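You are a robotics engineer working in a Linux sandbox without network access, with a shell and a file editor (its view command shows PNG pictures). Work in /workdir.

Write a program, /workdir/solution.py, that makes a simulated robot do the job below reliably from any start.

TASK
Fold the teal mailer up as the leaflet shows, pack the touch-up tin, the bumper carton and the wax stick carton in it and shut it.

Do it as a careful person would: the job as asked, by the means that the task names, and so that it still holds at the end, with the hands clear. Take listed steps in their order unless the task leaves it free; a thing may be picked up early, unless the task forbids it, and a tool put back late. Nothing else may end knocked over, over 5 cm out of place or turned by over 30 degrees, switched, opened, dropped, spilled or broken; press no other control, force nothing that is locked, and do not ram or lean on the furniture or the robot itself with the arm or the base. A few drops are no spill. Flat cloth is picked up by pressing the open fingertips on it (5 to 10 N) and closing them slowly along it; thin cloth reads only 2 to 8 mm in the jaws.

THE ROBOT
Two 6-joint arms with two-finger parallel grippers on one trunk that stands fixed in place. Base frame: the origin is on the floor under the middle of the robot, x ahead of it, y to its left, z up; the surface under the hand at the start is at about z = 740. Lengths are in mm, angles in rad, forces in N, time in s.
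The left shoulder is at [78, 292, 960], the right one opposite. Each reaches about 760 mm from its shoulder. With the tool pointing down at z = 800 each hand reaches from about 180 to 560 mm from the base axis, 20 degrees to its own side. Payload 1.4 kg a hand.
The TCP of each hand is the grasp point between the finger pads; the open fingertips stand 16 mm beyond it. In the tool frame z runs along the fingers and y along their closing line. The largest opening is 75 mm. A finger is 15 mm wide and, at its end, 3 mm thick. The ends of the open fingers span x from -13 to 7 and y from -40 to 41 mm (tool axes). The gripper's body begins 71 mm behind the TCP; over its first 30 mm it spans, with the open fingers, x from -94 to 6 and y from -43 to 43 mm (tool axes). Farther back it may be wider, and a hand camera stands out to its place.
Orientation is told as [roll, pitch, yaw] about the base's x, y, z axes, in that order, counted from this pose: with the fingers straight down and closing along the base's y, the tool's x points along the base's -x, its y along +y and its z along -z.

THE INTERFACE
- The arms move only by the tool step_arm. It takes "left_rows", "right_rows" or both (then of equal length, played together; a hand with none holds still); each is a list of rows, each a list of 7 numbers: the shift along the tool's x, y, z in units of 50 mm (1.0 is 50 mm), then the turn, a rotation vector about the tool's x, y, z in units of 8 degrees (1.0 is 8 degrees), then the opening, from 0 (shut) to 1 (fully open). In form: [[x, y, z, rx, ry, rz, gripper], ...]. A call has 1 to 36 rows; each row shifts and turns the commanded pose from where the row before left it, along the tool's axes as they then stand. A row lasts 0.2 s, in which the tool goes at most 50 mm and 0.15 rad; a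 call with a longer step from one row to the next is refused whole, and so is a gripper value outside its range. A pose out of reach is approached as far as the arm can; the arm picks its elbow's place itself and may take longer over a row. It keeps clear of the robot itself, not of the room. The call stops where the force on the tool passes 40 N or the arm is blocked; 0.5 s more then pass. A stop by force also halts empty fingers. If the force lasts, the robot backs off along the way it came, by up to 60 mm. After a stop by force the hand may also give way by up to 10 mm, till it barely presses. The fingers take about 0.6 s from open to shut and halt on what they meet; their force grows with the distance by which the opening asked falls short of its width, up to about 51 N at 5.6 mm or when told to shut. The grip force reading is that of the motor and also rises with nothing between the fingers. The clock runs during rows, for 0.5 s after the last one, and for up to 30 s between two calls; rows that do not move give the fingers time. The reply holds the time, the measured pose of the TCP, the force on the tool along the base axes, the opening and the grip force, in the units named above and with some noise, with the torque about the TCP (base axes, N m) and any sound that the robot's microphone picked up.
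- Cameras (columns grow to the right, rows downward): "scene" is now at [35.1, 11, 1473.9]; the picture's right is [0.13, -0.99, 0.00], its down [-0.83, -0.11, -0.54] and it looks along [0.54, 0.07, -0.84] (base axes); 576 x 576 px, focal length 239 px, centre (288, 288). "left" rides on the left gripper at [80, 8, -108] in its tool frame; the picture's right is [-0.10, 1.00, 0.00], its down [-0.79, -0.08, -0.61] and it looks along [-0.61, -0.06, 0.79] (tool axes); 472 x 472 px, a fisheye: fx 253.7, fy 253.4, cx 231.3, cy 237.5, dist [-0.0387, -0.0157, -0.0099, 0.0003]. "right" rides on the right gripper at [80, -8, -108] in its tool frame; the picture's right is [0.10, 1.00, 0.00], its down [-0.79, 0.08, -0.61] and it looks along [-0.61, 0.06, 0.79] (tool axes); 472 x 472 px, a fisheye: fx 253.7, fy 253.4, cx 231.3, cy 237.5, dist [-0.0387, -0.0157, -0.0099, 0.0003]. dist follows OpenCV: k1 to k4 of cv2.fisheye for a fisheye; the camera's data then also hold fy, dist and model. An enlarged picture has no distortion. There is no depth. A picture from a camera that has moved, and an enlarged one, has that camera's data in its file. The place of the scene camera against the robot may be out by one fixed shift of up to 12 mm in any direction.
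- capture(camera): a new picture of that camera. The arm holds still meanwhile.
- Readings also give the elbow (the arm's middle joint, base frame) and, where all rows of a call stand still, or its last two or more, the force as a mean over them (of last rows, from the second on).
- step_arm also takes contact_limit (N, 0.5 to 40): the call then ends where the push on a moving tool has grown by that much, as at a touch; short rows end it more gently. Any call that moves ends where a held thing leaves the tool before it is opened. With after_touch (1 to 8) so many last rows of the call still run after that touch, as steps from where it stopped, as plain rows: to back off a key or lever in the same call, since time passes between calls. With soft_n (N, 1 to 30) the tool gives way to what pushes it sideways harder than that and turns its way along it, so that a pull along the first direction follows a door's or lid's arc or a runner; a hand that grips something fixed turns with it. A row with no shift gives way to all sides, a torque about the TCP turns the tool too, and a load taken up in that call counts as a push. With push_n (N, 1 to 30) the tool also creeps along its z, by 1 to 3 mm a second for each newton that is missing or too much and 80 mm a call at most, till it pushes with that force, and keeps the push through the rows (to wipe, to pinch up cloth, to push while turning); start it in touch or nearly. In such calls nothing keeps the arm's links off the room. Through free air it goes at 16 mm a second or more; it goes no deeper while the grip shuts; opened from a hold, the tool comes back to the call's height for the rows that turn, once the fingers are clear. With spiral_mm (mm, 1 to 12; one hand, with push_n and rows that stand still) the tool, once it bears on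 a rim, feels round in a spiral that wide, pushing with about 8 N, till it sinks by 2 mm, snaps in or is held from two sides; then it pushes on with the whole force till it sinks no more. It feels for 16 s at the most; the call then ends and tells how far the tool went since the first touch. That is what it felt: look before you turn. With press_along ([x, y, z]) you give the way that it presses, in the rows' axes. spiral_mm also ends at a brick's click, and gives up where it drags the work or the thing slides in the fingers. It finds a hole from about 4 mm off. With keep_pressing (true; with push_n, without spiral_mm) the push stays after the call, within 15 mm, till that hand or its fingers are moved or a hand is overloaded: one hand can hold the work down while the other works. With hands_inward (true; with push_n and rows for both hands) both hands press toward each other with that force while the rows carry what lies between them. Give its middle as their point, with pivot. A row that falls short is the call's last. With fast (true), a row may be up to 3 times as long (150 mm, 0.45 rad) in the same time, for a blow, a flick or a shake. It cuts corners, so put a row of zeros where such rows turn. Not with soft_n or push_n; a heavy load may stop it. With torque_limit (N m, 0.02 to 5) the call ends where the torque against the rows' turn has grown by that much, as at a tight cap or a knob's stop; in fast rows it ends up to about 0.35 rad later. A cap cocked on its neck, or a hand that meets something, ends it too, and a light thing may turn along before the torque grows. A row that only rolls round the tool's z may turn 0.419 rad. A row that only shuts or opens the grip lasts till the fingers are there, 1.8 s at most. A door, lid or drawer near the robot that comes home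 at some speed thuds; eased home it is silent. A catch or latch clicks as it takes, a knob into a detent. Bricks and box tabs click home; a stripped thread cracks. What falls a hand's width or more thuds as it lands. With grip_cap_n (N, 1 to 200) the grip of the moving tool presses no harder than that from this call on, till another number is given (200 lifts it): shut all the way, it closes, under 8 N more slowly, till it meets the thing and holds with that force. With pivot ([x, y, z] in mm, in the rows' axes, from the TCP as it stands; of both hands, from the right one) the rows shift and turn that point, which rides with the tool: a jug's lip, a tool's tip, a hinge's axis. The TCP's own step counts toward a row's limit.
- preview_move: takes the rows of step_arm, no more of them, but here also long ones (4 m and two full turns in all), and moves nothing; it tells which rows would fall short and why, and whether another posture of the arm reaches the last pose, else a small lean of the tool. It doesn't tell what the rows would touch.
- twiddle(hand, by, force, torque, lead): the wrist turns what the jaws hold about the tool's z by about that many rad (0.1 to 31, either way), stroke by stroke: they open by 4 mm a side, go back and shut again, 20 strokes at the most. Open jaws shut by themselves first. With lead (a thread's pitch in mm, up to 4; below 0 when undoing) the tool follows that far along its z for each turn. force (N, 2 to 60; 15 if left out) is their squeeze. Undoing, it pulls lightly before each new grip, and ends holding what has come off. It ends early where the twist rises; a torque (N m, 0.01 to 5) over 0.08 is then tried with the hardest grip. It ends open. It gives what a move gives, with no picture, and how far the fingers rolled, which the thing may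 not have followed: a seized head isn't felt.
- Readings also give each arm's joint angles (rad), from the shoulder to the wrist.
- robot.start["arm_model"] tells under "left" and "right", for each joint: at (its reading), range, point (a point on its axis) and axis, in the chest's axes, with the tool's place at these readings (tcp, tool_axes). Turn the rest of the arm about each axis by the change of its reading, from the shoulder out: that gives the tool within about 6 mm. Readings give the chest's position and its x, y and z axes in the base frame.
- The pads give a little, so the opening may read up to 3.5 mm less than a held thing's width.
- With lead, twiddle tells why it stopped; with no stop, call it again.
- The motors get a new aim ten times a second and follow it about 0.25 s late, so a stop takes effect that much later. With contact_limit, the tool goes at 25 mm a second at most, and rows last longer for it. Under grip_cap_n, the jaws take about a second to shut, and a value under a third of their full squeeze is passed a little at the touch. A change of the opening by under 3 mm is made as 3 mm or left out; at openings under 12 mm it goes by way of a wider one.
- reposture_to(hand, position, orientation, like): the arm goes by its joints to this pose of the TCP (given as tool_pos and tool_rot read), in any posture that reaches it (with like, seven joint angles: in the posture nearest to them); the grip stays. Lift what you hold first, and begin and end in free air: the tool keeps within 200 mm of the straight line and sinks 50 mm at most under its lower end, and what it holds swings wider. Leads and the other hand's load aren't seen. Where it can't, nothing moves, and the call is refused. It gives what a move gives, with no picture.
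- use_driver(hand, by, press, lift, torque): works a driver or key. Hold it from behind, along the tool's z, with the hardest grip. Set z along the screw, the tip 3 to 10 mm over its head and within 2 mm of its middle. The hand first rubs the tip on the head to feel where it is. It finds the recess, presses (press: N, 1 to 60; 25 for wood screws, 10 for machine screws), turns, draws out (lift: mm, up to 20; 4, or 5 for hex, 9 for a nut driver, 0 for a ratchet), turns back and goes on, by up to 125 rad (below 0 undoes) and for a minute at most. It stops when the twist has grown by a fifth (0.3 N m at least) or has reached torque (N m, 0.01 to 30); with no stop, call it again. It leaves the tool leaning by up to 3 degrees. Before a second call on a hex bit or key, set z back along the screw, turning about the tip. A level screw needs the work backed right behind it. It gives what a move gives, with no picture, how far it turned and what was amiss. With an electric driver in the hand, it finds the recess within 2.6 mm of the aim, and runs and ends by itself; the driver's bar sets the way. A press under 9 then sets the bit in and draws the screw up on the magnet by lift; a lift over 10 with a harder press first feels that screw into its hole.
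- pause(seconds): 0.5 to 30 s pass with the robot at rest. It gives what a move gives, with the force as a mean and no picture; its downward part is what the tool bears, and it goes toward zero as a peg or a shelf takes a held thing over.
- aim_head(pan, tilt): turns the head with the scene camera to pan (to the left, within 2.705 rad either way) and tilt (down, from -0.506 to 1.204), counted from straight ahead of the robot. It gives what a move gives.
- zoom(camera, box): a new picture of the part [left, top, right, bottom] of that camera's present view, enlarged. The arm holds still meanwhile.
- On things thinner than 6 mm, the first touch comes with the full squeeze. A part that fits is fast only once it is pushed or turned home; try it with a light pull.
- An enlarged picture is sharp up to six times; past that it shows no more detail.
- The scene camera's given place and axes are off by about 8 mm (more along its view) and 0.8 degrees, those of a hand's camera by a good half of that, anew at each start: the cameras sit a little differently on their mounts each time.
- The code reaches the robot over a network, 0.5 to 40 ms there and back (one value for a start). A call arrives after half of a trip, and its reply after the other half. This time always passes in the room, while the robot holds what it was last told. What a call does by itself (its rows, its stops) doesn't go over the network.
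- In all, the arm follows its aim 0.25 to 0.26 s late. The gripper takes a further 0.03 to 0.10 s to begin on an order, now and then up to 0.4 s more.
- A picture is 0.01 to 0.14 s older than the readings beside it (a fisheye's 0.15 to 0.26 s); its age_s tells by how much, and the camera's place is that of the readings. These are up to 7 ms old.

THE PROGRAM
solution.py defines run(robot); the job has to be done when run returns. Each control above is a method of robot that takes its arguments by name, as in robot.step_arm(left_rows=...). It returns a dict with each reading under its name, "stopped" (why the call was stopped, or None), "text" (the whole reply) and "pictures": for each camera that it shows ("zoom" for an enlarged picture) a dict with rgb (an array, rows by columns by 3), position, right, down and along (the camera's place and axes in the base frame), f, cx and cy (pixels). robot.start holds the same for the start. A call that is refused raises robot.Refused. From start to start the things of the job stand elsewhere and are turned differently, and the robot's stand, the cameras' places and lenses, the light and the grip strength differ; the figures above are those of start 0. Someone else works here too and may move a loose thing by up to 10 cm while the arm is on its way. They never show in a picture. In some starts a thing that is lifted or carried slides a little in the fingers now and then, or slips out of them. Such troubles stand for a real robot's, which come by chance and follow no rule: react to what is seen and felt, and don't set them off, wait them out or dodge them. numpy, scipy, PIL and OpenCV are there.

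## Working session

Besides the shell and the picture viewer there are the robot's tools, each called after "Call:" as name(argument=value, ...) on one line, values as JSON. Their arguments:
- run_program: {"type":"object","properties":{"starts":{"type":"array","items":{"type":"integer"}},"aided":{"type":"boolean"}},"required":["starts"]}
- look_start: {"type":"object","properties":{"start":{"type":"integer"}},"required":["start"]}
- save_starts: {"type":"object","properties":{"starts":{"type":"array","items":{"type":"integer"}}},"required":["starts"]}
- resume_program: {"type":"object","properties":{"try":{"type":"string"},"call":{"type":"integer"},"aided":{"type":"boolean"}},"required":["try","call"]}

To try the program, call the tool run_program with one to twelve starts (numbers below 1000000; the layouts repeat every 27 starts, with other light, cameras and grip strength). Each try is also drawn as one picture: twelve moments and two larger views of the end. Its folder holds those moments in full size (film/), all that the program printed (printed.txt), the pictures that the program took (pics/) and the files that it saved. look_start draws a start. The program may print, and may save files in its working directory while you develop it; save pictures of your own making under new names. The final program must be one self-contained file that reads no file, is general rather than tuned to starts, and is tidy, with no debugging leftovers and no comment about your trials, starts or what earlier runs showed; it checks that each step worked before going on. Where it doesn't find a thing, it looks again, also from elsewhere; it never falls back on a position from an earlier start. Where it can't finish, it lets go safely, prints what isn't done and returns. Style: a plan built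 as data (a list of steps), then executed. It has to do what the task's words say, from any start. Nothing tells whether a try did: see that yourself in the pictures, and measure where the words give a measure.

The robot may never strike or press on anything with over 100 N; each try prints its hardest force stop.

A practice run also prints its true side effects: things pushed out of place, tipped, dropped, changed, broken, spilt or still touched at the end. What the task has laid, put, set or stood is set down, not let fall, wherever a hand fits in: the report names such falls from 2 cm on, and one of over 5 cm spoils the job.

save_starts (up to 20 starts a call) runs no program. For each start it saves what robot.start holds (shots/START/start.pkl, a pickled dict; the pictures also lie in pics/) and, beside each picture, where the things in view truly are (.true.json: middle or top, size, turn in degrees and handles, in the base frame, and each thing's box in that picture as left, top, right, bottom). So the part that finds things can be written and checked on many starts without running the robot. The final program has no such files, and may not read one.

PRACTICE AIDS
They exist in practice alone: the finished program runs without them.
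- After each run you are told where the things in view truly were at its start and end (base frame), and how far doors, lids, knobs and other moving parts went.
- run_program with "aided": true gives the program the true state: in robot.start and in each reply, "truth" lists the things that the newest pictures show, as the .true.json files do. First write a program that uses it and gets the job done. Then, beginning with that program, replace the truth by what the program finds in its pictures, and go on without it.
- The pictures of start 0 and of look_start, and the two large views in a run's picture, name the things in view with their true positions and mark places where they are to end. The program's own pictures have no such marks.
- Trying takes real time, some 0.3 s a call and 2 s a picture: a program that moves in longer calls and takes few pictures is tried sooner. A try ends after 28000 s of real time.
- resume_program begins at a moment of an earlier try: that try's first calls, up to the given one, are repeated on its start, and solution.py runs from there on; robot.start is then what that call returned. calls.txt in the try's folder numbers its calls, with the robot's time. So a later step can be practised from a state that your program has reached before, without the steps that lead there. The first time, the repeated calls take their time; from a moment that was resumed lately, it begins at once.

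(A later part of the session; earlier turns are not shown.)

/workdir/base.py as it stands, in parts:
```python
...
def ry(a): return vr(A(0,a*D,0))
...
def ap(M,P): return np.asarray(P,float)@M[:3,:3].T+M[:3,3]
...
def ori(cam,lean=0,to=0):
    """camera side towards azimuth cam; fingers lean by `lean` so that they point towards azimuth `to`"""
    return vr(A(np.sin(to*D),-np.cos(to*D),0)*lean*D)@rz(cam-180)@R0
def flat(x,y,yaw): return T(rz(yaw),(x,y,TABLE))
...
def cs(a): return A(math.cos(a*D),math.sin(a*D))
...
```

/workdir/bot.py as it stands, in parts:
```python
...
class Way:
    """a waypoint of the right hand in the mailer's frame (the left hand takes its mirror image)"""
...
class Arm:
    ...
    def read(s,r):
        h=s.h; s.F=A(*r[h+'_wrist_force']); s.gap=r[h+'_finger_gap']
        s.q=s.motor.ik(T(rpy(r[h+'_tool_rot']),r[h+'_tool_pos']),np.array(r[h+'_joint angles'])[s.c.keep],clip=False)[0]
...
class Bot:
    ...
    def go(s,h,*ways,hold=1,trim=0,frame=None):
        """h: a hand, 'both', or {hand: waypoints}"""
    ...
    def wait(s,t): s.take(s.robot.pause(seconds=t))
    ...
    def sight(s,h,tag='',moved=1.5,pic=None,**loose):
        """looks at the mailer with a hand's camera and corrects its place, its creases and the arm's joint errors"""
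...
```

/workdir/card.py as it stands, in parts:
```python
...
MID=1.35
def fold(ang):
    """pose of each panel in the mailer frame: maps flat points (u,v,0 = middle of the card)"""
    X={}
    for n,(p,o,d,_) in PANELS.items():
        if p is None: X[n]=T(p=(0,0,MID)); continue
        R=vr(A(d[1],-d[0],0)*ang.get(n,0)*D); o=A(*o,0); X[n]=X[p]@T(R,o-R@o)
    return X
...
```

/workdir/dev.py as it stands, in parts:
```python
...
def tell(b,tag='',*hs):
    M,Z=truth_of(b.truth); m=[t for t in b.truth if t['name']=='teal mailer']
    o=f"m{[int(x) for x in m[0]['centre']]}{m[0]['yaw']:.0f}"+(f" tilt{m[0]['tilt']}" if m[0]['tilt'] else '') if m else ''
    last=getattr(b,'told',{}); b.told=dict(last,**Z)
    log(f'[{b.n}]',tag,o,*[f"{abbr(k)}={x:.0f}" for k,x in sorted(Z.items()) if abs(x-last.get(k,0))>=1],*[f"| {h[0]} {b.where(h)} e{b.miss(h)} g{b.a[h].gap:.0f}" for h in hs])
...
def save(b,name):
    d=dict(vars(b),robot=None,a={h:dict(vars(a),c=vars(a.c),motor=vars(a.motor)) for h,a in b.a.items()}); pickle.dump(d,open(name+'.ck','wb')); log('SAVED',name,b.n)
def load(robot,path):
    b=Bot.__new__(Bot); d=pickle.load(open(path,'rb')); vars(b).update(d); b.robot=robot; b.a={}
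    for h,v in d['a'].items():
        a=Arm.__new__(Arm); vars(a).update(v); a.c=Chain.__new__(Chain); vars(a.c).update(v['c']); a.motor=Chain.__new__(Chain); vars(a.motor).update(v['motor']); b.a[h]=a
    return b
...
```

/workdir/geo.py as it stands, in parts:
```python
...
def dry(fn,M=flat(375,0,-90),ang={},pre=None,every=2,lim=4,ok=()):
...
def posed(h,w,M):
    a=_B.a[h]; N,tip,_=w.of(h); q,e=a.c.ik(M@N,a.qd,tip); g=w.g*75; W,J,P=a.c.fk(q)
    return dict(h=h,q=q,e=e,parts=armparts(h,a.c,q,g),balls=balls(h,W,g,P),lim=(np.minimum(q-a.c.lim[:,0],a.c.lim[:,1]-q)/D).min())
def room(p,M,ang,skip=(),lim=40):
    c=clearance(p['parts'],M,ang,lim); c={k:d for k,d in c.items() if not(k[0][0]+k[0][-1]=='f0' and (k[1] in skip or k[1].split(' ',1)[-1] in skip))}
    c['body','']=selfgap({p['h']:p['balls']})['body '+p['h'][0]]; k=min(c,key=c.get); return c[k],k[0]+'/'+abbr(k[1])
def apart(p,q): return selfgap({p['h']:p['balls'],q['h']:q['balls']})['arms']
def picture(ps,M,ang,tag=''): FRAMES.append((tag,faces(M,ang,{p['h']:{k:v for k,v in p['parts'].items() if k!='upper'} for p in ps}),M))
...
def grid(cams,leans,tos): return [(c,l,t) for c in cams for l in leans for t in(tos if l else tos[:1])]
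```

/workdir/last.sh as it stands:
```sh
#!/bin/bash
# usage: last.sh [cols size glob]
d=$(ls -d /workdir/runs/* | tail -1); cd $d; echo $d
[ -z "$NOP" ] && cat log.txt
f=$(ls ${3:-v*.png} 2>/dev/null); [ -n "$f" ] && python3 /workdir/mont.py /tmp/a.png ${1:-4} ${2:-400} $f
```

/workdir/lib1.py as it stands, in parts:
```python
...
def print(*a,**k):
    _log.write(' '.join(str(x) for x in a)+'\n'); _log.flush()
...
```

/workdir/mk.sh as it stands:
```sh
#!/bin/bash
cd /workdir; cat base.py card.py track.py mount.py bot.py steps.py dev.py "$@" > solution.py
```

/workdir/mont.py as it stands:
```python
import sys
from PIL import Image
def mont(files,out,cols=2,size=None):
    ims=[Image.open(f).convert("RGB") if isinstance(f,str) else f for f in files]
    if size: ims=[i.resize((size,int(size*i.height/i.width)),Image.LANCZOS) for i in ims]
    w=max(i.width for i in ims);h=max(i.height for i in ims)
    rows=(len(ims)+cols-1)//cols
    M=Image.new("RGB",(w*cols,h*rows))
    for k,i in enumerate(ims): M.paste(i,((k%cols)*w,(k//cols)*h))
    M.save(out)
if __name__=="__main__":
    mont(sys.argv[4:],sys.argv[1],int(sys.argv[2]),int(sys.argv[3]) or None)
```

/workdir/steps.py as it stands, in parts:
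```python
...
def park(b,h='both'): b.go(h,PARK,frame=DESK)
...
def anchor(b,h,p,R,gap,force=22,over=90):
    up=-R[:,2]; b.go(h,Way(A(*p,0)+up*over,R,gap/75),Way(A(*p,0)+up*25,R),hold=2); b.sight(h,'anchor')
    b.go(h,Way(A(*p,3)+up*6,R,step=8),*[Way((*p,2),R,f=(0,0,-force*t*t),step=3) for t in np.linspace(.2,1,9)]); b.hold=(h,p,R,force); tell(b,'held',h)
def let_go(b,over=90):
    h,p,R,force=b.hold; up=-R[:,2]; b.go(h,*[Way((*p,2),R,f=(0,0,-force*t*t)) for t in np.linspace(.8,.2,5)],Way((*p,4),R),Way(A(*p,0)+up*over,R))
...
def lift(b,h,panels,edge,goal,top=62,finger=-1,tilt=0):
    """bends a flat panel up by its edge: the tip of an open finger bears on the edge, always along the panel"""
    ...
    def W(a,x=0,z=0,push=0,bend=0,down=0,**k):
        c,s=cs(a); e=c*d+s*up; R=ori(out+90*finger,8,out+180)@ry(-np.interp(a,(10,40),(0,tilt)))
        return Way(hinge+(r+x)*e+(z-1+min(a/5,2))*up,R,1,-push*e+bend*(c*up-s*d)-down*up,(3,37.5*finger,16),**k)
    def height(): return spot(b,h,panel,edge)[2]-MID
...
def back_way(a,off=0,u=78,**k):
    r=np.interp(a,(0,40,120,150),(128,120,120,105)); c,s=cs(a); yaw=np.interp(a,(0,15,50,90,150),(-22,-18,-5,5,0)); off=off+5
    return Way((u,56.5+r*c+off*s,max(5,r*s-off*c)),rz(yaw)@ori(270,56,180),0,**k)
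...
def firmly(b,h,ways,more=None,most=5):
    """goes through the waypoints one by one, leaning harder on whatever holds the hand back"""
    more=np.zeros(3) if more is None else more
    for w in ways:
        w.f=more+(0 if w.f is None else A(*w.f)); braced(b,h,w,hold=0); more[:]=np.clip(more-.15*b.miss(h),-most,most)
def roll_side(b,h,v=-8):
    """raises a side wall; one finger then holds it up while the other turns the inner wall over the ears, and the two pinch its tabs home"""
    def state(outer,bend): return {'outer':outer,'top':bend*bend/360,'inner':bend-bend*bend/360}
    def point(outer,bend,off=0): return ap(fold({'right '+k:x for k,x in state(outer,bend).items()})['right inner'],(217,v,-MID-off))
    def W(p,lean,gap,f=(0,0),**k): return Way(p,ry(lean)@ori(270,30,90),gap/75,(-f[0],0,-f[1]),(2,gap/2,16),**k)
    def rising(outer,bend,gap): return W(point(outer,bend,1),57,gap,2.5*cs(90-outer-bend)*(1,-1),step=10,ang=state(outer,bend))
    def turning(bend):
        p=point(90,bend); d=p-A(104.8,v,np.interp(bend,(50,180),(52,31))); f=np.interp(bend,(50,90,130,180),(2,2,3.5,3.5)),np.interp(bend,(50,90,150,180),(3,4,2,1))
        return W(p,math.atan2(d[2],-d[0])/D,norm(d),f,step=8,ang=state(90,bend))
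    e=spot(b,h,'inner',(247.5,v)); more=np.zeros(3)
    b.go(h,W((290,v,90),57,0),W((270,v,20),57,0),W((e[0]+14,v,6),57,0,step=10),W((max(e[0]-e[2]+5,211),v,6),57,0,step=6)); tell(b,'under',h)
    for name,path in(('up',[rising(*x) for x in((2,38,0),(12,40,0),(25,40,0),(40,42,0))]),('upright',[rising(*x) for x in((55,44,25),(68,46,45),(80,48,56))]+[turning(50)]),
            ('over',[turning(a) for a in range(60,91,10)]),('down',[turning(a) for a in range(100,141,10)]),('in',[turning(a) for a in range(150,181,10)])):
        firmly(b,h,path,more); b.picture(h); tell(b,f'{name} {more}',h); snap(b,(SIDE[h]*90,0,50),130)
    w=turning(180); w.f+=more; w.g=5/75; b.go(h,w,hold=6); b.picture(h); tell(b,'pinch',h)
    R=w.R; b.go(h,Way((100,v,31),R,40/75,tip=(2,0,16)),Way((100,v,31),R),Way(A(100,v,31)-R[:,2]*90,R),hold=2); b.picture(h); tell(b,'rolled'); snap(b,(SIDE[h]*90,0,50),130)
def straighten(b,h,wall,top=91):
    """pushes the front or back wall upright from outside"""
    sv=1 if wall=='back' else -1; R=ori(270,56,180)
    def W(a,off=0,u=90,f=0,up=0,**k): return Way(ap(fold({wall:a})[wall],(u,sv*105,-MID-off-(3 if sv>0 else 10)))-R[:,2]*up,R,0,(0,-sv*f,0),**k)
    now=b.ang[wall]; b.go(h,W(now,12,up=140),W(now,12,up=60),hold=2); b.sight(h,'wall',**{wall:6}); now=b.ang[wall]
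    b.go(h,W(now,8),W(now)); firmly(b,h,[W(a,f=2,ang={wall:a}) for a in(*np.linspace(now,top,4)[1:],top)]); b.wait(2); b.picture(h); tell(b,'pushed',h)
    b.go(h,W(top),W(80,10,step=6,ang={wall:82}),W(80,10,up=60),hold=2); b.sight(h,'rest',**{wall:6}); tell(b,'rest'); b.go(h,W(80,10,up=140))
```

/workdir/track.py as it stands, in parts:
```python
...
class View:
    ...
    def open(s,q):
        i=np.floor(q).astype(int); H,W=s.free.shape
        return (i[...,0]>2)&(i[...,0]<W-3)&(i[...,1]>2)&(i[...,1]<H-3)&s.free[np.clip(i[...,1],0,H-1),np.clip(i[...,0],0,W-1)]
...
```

```bash
cd /workdir; ./last.sh 5 260
```

```text
/workdir/runs/055_start0
[225] see r wall 251 0.8 [ 3.  -3.  -1.8] rt:0/2 ri:29/26
[232] pushed m[389, -5, 741]-86 back=84 lid=-3 | r [90.1 63.8 47.3] e[ 0.1  3.8 -2.6] g0
[234] see r rest 244 0.76 [-3.   2.2 -0.5] rt:0/2 ri:29/26
[234] rest m[389, -5, 741]-86 back=81
[237] see r wall 210 0.8 [1.1 1.6 1.2] rt:0/2 ri:29/26
[244] pushed m[389, -5, 741]-86 front=92 | r [ 93.8 -72.3  47. ] e[ 3.8 -5.4 -3.2] g0
[246] see r rest 241 0.82 [-1.6  0.2  0.2] rt:0/2 ri:29/26
[246] rest m[389, -5, 741]-86 front=81
SAVED c9b 247
[248] under m[389, -5, 741]-86 ri=29 ro=1 rt=4 | r [210.8  -9.1   5.7] e[-0.2 -1.1 -0.3] g0
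[253] up [ 1.   0.3 -0.9] m[389, -5, 741]-86 ri=41 ro=36 rt=9 | r [169.1  -7.3  89. ] e[0.5 0.7 1.4] g0
[259] upright [-0.1  0.5  0.4] m[389, -5, 741]-86 back=65 front=77 rbe=89 rfe=89 ri=51 ro=88 rt=12 rw=53 | r [ 75.4 -10.1  96.5] e[ 0.9 -2.1 -5.9] g59
[265] over [ 0.1  0.9 -0.2] m[389, -5, 741]-86 rbe=95 rfe=100 ri=75 ro=92 rt=17 | r [62.  -8.1 78.8] e[-0.9 -0.1  0.8] g53
[272] down [ 1.3  0.7 -1.8] m[389, -5, 741]-86 rbe=92 rfe=93 ri=122 ro=91 rt=16 | r [70.2 -7.3 50.4] e[-2.2  0.7  4.3] g32
!! 274 stopped in row 1 (right hand): the held thing left the tool; the commanded pose is now the measured one
[278] in [ 3.5  0.1 -5. ] m[389, -5, 741]-86 rbe=89 rfe=89 ri=116 ro=90 rt=37 | r [88.9 -6.1 43.8] e[-6.1  1.9 11.5] g23
[281] pinch m[389, -5, 741]-86 | r [89.5 -6.1 43.5] e[-5.5  1.9 11.1] g22
[283] rolled m[389, -5, 741]-86 rbe=77 rfe=77 ri=67 ro=51 rt=18
SAVED c10 284
```

View /tmp/a.png

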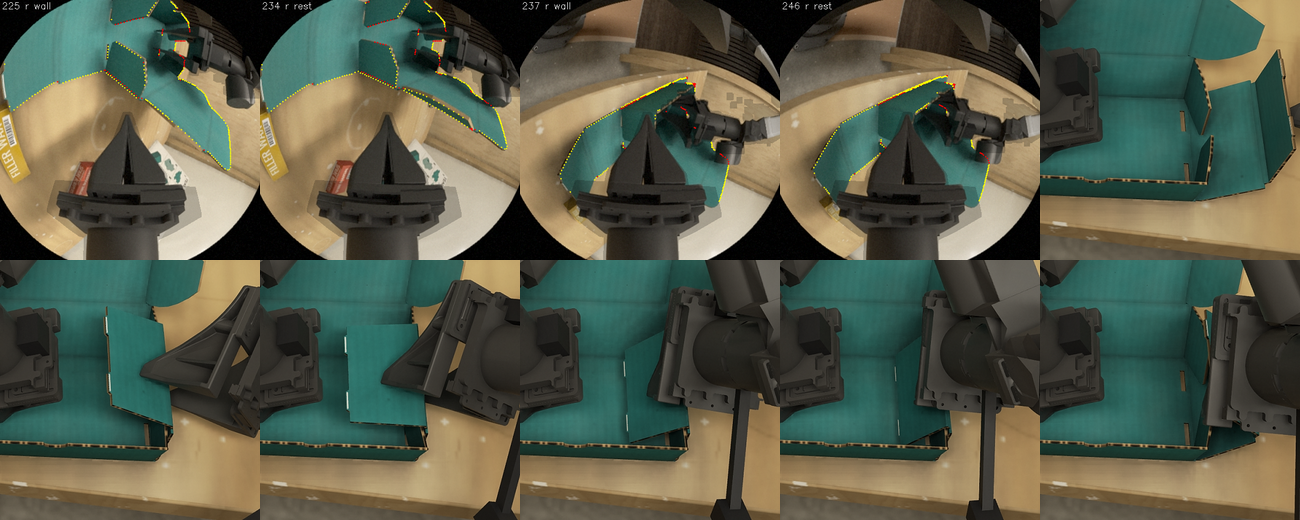

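```bash
cd /workdir
cat > d3.py <<'E'
import geo; from geo import *
M=flat(385,0,-90); A0={'back':91,'front':92,'lid':4,'right wing':30,'right front ear':78,'right back ear':78,'right inner':28}
X=fold({'back':75,'right back ear':142})['right back ear']
P=[posed('left',Way(ap(X,(142,85,-5)),ori(270,54,100),0),M),posed('left',Way((70,-8,48),ry(10)@ori(270,30,90),.5,None,(2,18,16)),M)]
out=[]
for u in(40,50,60):
 for v in(0,8,16):
  for gap in(30,):
   for g in grid((-20,0,20),(20,28,35),(140,155,170)):
    p=posed('right',Way((u,v,2),ori(*g),gap/75),M); r,k=room(p,M,A0,('base',),25); a=[apart(p,q) for q in P]
    out.append((round(min(r*2,*a)),u,v,g,round(r),k,[round(x) for x in a]))
print(*sorted(out)[::-1][:8],sep='\n')
E
python3 d3.py
```

```text
(13, 50, 16, (0, 28, 155), 6, 'rail/rw', [18, 40])
(12, 60, 16, (0, 20, 140), 7, 'f+1/front', [12, 40])
(12, 60, 8, (0, 20, 155), 6, 'f+1/front', [17, 41])
(8, 50, 8, (0, 20, 155), 6, 'f+1/front', [8, 32])
(8, 40, 16, (0, 28, 155), 8, 'f+1/front', [8, 32])
(8, 40, 8, (0, 35, 170), 4, 'rail/rw', [26, 44])
(6, 60, 16, (0, 20, 155), 3, 'rail/rw', [16, 42])
(6, 50, 16, (0, 20, 155), 4, 'wrist2/tuck', [6, 34])
```

```bash
cd /workdir; cat > e19.py <<'E'
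def main(robot):
    b=load(robot,'/workdir/runs/048_start0/c8.ck')
    lift(b,'right',('outer','top','inner'),(247.5,-5),14,tilt=24); let_go(b)
    b.go('both',Way((230,-30,190),ori(300,30,180))); anchor(b,'right',(50,14),ori(0,28,156),30)
    lift(b,'left',('outer','top','inner'),(247.5,-5),14,tilt=24)
    straighten(b,'left','back'); straighten(b,'left','front'); save(b,'c9'); roll_side(b,'left'); save(b,'c10')
E
./mk.sh e19.py
```

```text
(no output)
```

Call:
resume_program(try="048_start0", call=206, aided=true)

```text
start 0: the program ran to its end; ended at 459 s after 100 calls; force stops 0; side effects: kit box is still touched; picture: runs/056_start0/film.png
truly, at the start (base frame, mm): teal mailer middle [440.0, 57.0, 741.0], turned -71.0 degrees; touch-up tin middle [645.0, 437.0, 751.0], turned 155.0 degrees; teal mailer inside top [444.0, 58.0, 743.0], turned -71.0 degrees; bumper carton middle [640.0, -152.0, 750.0], turned 142.0 degrees; wax stick carton middle [466.0, -243.0, 749.0], turned 179.0 degrees; teal mailer right front ear middle [397.0, -91.0, 741.0], turned to -0.0 degrees (shut 90.0, open 0.0); teal mailer front wall middle [355.0, 26.0, 741.0], turned to 0.0 degrees (shut 90.0, open 0.0); teal mailer left front ear middle [314.0, 145.0, 741.0], turned to -0.0 degrees (shut 90.0, open 0.0); teal mailer right outer wall middle [486.0, -74.0, 741.0], turned to -0.0 degrees (shut 90.0, open 0.0); teal mailer right wall top middle [498.0, -109.0, 741.0], turned to 0.0 degrees (shut 90.0, open 0.0); teal mailer left wall top middle [382.0, 222.0, 741.0], turned to 0.0 degrees (shut 90.0, open 0.0); teal mailer left outer wall middle [394.0, 187.0, 741.0], turned to -0.0 degrees (shut 90.0, open 0.0); teal mailer left inner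 wall middle [369.0, 258.0, 741.0], turned to 0.0 degrees (shut 90.0, open 0.0); teal mailer right inner wall middle [511.0, -144.0, 741.0], turned to 0.0 degrees (shut 90.0, open 0.0); teal mailer left back ear middle [483.0, 204.0, 741.0], turned to 0.0 degrees (shut 90.0, open 0.0); teal mailer right back ear middle [566.0, -32.0, 741.0], turned to 0.0 degrees (shut 90.0, open 0.0)
truly, at the end (base frame, mm): teal mailer middle [393.0, -4.0, 741.0], turned -86.0 degrees; touch-up tin middle [645.0, 437.0, 751.0], turned 155.0 degrees; teal mailer inside top [397.0, -3.0, 743.0], turned -86.0 degrees; bumper carton middle [640.0, -152.0, 750.0], turned 142.0 degrees; wax stick carton middle [501.0, -250.0, 749.0], turned 178.0 degrees; teal mailer right back ear middle [448.0, -106.0, 782.0], turned to 76.5 degrees (shut 90.0, open 0.0); teal mailer right front ear middle [363.0, -112.0, 778.0], turned to 76.8 degrees (shut 90.0, open 0.0); teal mailer left inner wall middle [385.0, 121.0, 824.0], turned to 74.0 degrees (shut 90.0, open 0.0); teal mailer back wall middle [464.0, 1.0, 773.0], turned to 65.3 degrees (shut 90.0, open 0.0); teal mailer right outer wall middle [402.0, -141.0, 742.0], turned to 0.1 degrees (shut 90.0, open 0.0); teal mailer left front ear middle [349.0, 98.0, 778.0], turned to 80.2 degrees (shut 90.0, open 0.0); teal mailer front wall middle [331.0, -8.0, 775.0], turned to 81.1 degrees (shut 90.0, open 0.0); teal mailer left wall top middle [383.0, 145.0, 798.0], turned to 13.2 degrees (shut 90.0, open 0.0); teal mailer left outer wall middle [385.0, 121.0, 768.0], turned to 50.3 degrees (shut 90.0, open 0.0); teal mailer right wall top middle [405.0, -179.0, 742.0], turned to 1.6 degrees (shut 90.0, open 0.0); teal mailer left back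 ear middle [434.0, 97.0, 782.0], turned to 95.5 degrees (shut 90.0, open 0.0)
truly, parts that move: teal mailer right front ear turns from 90 (shut) to 0 (open) degrees: -0 at the start, -0 to 77 on the way, 76.8 at the end; teal mailer front wall turns from 90 (shut) to 0 (open) degrees: 0 at the start, 0 to 92.5 on the way, 81.1 at the end; teal mailer left front ear turns from 90 (shut) to 0 (open) degrees: -0 at the start, -0 to 144.1 on the way, 80.2 at the end; teal mailer right outer wall turns from 90 (shut) to 0 (open) degrees: -0 at the start, -0 to 6.8 on the way, 0.1 at the end; teal mailer right wall top turns from 90 (shut) to 0 (open) degrees: 0 at the start, 0 to 14.9 on the way, 1.6 at the end; teal mailer left wall top turns from 90 (shut) to 0 (open) degrees: 0 at the start, -0.6 to 28.1 on the way, 13.2 at the end; teal mailer left outer wall turns from 90 (shut) to 0 (open) degrees: -0 at the start, -0 to 89.9 on the way, 50.3 at the end; teal mailer left inner wall turns from 90 (shut) to 0 (open) degrees: 0 at the start, 0 to 127.9 on the way, 74 at the end
```

```bash
cd /workdir; ./last.sh 3 300 'v2[89]*.png v3*.png'| grep -v ' see '
```

```text
/workdir/runs/056_start0
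[209] bend 2 m[389, -5, 741]-85
[211] in m[390, -5, 741]-85 | r [240.5  -9.3   1.6] e[-7.  -4.3 -0. ] g75
[214] 22 m[390, -5, 741]-85 ri=12 rt=12 | r [235.9  -8.4  28.5] e[-6.5 -3.4  1.2] g75
[216] 42 m[390, -5, 741]-85 ri=36 rt=15 | r [217.7  -8.3  47.2] e[-11.8  -3.3  -0.8] g75
[218] 62 m[390, -5, 741]-85 ri=55 ro=4 rt=13 | r [195.4  -9.   59.6] e[-14.8  -4.   -3.4] g75
[222] bend 32 m[390, -5, 741]-85 ri=26 ro=0 rt=2
[228] held m[391, -4, 741]-85 | r [55.1 10.1  0.1] e[ 5.1 -3.9 -1.9] g30
[231] bend 0 m[391, -4, 741]-85
[233] in m[391, -4, 741]-85 | l [241.3  -5.9   0.6] e[-6.2 -0.9  1.4] g75
[236] 21 m[391, -4, 741]-85 li=11 lt=11 | l [237.2  -5.4  27.3] e[-5.7 -0.4  1.4] g75
[238] 41 m[391, -4, 741]-85 li=36 lt=17 | l [216.   -5.4  48.5] e[-13.9  -0.4   1.1] g75
[240] 62 m[391, -4, 741]-85 li=57 | l [194.4  -5.1  60.9] e[-15.8  -0.1  -2.2] g75
[244] bend 37 m[391, -4, 741]-85 li=29 lt=4
[254] pushed m[392, -4, 741]-86 back=73 lbe=86 lw=8 | l [99.9 60.3 55.1] e[9.9 0.3 5.2] g0
[256] rest m[392, -4, 741]-86 back=71 lbe=74 lw=-1
[266] pushed m[393, -4, 741]-86 front=92 | l [ 92.8 -72.4  47. ] e[ 2.8 -5.5 -3.1] g0
[268] rest m[393, -4, 741]-86 front=81
SAVED c9 269
[270] under m[393, -4, 741]-86 | l [210.9  -9.8   6.9] e[-0.1 -1.8  0.9] g0
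[275] up [ 0.7  0.5 -1.6] m[393, -4, 741]-86 li=54 lo=27 lt=14 | l [168.4  -8.   89.3] e[-0.3 -0.   1.7] g0
[281] upright [ 0.2  0.1 -4.9] m[393, -4, 741]-86 back=75 front=88 lbe=142 lfe=143 li=98 lo=72 lt=16 | l [ 68.2  -7.4 124.5] e[-6.3  0.6 22. ] g58
[287] over [ 5.  -0.3 -5. ] m[393, -4, 741]-86 back=80 front=82 lbe=154 lfe=87 lo=78 | l [ 50.4  -6.8 105.1] e[-12.5   1.2  27.1] g53
[294] down [ 5.  -1.7 -5. ] m[393, -4, 741]-86 back=66 front=83 lbe=161 lfe=89 li=125 lo=89 lt=20 | l [54.  -5.7 63.1] e[-18.4   2.3  17. ] g33
[300] in [ 5.  -3.7 -5. ] m[393, -4, 741]-86 li=123 lt=28 | l [76.7 -3.8 52.9] e[-18.4   4.2  20.6] g10
[303] pinch m[393, -4, 741]-86 | l [79.2 -4.5 52. ] e[-15.8   3.5  19.6] g4
[305] rolled m[393, -4, 741]-86 front=81 lbe=96 lfe=80 li=74 lo=50 lt=13
SAVED c10 306
```

View /tmp/a.png

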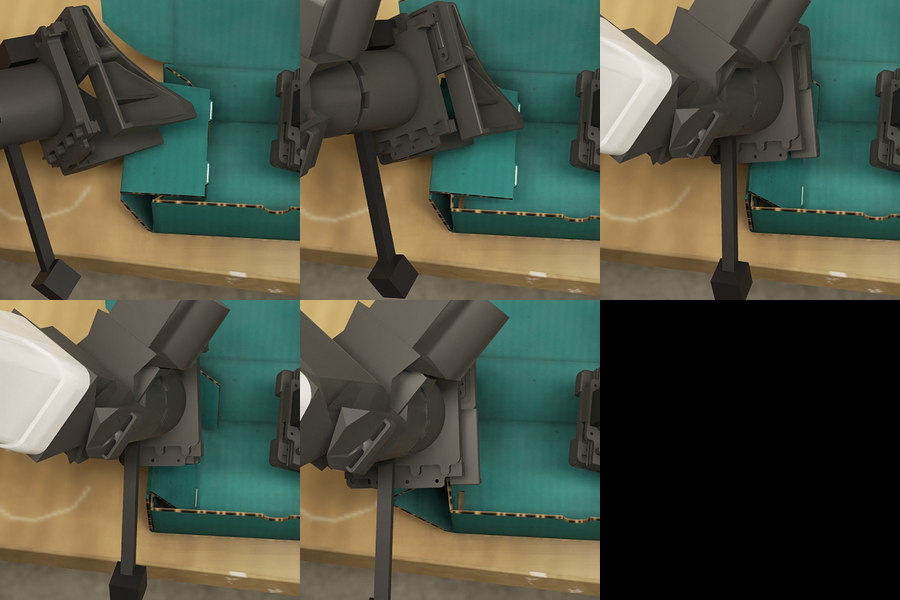

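```bash
cd /workdir; python3 - <<'E'
s=open('steps.py').read()
s=s.replace("return Way(hinge+(r+x)*e+(z-1+min(a/5,2))*up,R,1,-push*e+bend*(c*up-s*d)-down*up,(3,37.5*finger,16),**k)",
 "gap=np.interp(a,(20,60),(75,55))\n        return Way(hinge+(r+x)*e+(z-1+min(a/5,2))*up,R,gap/75,-push*e+bend*(c*up-s*d)-down*up,(3,gap/2*finger,16),**k)")
s=s.replace("def point(outer,bend,off=0): return ap(fold({'right '+k:x for k,x in state(outer,bend).items()})['right inner'],(217,v,-MID-off))",
 "def point(outer,bend,s=38,off=0): return ap(fold({'right '+k:x for k,x in state(outer,bend).items()})['right inner'],(179.2+s,v,-MID-off))")
s=s.replace("def rising(outer,bend,gap): return W(point(outer,bend,1),57,gap,2.5*cs(90-outer-bend)*(1,-1),step=10,ang=state(outer,bend))",
 "def rising(outer,s,gap): return W(point(outer,50,s,1),57,gap,2.5*cs(65-outer)*(1,-1),step=8,ang=state(outer,50))")
s=s.replace("W((max(e[0]-e[2]+5,211),v,6),57,0,step=6))","W((max(e[0]-e[2],200),v,6),57,0,step=6),W(point(0,50,30,1),57,0,step=5),W(point(0,50,13,1),57,0,step=5))")
s=s.replace("[rising(*x) for x in((2,38,0),(12,40,0),(25,40,0),(40,42,0))]","[rising(*x) for x in((8,13,0),(20,13,0),(35,13,0),(50,13,0))]").replace("((55,44,25),(68,46,45),(80,48,56))","((63,16,10),(74,22,30),(83,30,47))")
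old=s[s.index("def straighten"):]
new='''def straighten(b,h,wall,top=92):
    """pushes the front or back wall upright from outside"""
    sv=1 if wall=='back' else -1
    def W(a,off=0,up=0,f=0,**k):
        w=back_way(a,off,**k) if sv>0 else Way(ap(fold({wall:a})[wall],(90,-105,-MID-off-10)),ori(270,56,180),0,**k)
        w.p-=w.R[:,2]*up; w.f=(0,-sv*f,0); return w
    now=b.ang[wall]; b.go(h,W(now,14,150),W(now,14,100 if sv>0 else 60),hold=2); b.sight(h,'wall',**{wall:6}); now=b.ang[wall]
    b.go(h,W(now,14),W(now)); firmly(b,h,[W(a,f=1.5,ang={wall:a}) for a in(*np.linspace(now,top,4)[1:],top)]); b.wait(2); b.picture(h); tell(b,'pushed',h)
    b.go(h,W(top),W(80,10,step=6,ang={wall:82}),W(80,10,100 if sv>0 else 60),hold=2); b.sight(h,'rest',**{wall:6}); tell(b,'rest'); b.go(h,W(80,10,150))
'''
s=s.replace(old,new)
open('steps.py','w').write(s)
E
cat > d4.py <<'E'
from geo import *
ang={'back':67,'front':75,'lid':4,'right wing':30,'right inner':30,**{f'{h} {w} ear':78 for h in HANDS for w in('front','back')}}
def pre(b): park(b); anchor(b,'right',(50,14),ori(0,28,156),30)
def f(b):
    b.picture=lambda h:0; b.miss=lambda h:np.zeros(3)
    lift(b,'left',('outer','top','inner'),(247.5,-5),14,75,tilt=24);straighten(b,'left','back'); straighten(b,'left','front'); roll_side(b,'left')
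dry(f,flat(385,0,-90),ang,pre=pre,lim=5,ok=('base','inner','outer','top'))
E
python3 d4.py | cut -c1-220
cat > e19.py <<'E'
def main(robot):
    b=load(robot,'/workdir/runs/048_start0/c8.ck')
    lift(b,'right',('outer','top','inner'),(247.5,-5),14,72,tilt=24); let_go(b)
    b.go('both',Way((230,-30,190),ori(300,30,180))); anchor(b,'right',(50,14),ori(0,28,156),30)
    lift(b,'left',('outer','top','inner'),(247.5,-5),14,72,tilt=24)
    straighten(b,'left','back'); straighten(b,'left','front'); save(b,'c9'); roll_side(b,'left'); save(b,'c10')
E
./mk.sh e19.py
```

```text
see wall l:J4=3
pushed l:f+0/lw=-0 l:f-0/lw=-1 l:far=601 l:f+1/lw=-2 l:f+2/lw=-2 l:f-1/lw=-4 l:f-2/lw=0 l:rail/lw=2 l:f+0/lid=2 l:f-0/lid=1
see rest l:f+0/lid=4 l:f+0/lw=5 l:f-0/lid=4
UNREACH left 2 [ -6.4  53.1  51.2  85.   34.8 -12.6]
see wall l:J4=3
pushed l:f-0/front=-4 l:f-0/lfe=-4 l:f+0/front=-2 l:f+0/lfe=-2
see rest l:f+0/front=-2 l:f+0/lfe=-2 l:f-0/front=-3 l:f-0/lfe=-3
under l:f-1/li=-6 l:f+1/li=-9
up [0. 0. 0.] l:f+1/li=5 l:f-1/li=-9 l:f-2/li=4
upright [0. 0. 0.] l:f+0/lfe=-1
over [0. 0. 0.] l:f+0/lfe=-3
down [0. 0. 0.] l:f+0/lfe=-4 l:f+1/lfe=5
in [0. 0. 0.] l:f+0/lfe=-5 l:f+1/lfe=0 l:f+1/lo=4 l:f+1/lt=5 l:f-0/lfe=5 l:f-1/lfe=4 l:f-1/lo=2 l:f-1/lt=-2 l:f-1/li=-2
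```

```bash
cd /workdir; wc -l *.py; cat mk.sh last.sh; cat e19.py
```

```text
    21 an1.py
     9 an10.py
     8 an11.py
    13 an12.py
    17 an13.py
    11 an14.py
    19 an15.py
    15 an16.py
    14 an2.py
    19 an3.py
    15 an4.py
    14 an5.py
    17 an6.py
    29 an7.py
     9 an8.py
     9 an9.py
    89 base.py
   136 bot.py
    26 card.py
     4 d1.py
    13 d2.py
    12 d3.py
     7 d4.py
    10 d5.py
    51 dev.py
    24 e1.py
    22 e10.py
     6 e11.py
    16 e12.py
     4 e13.py
    15 e14.py
    13 e15.py
     3 e16.py
    14 e17.py
     6 e18.py
     6 e19.py
    18 e2.py
    17 e20.py
    31 e3.py
     9 e4.py
    39 e5.py
    23 e6.py
    24 e7.py
    15 e8.py
    23 e9.py
   128 geo.py
    16 geo1.py
    31 kin.py
    76 lib0.py
   170 lib1.py
    12 mont.py
    18 mount.py
    20 rect.py
   554 solution.py
   132 steps.py
    15 tr.py
    96 track.py
    59 vis0.py
  2242 total
#!/bin/bash
cd /workdir; cat base.py card.py track.py mount.py bot.py steps.py dev.py "$@" > solution.py
#!/bin/bash
# usage: last.sh [cols size glob]
d=$(ls -d /workdir/runs/* | tail -1); cd $d; echo $d
[ -z "$NOP" ] && cat log.txt
f=$(ls ${3:-v*.png} 2>/dev/null); [ -n "$f" ] && python3 /workdir/mont.py /tmp/a.png ${1:-4} ${2:-400} $f
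def main(robot):
    b=load(robot,'/workdir/runs/048_start0/c8.ck')
    lift(b,'right',('outer','top','inner'),(247.5,-5),14,72,tilt=24); let_go(b)
    b.go('both',Way((230,-30,190),ori(300,30,180))); anchor(b,'right',(50,14),ori(0,28,156),30)
    lift(b,'left',('outer','top','inner'),(247.5,-5),14,72,tilt=24)
    straighten(b,'left','back'); straighten(b,'left','front'); save(b,'c9'); roll_side(b,'left'); save(b,'c10')
```

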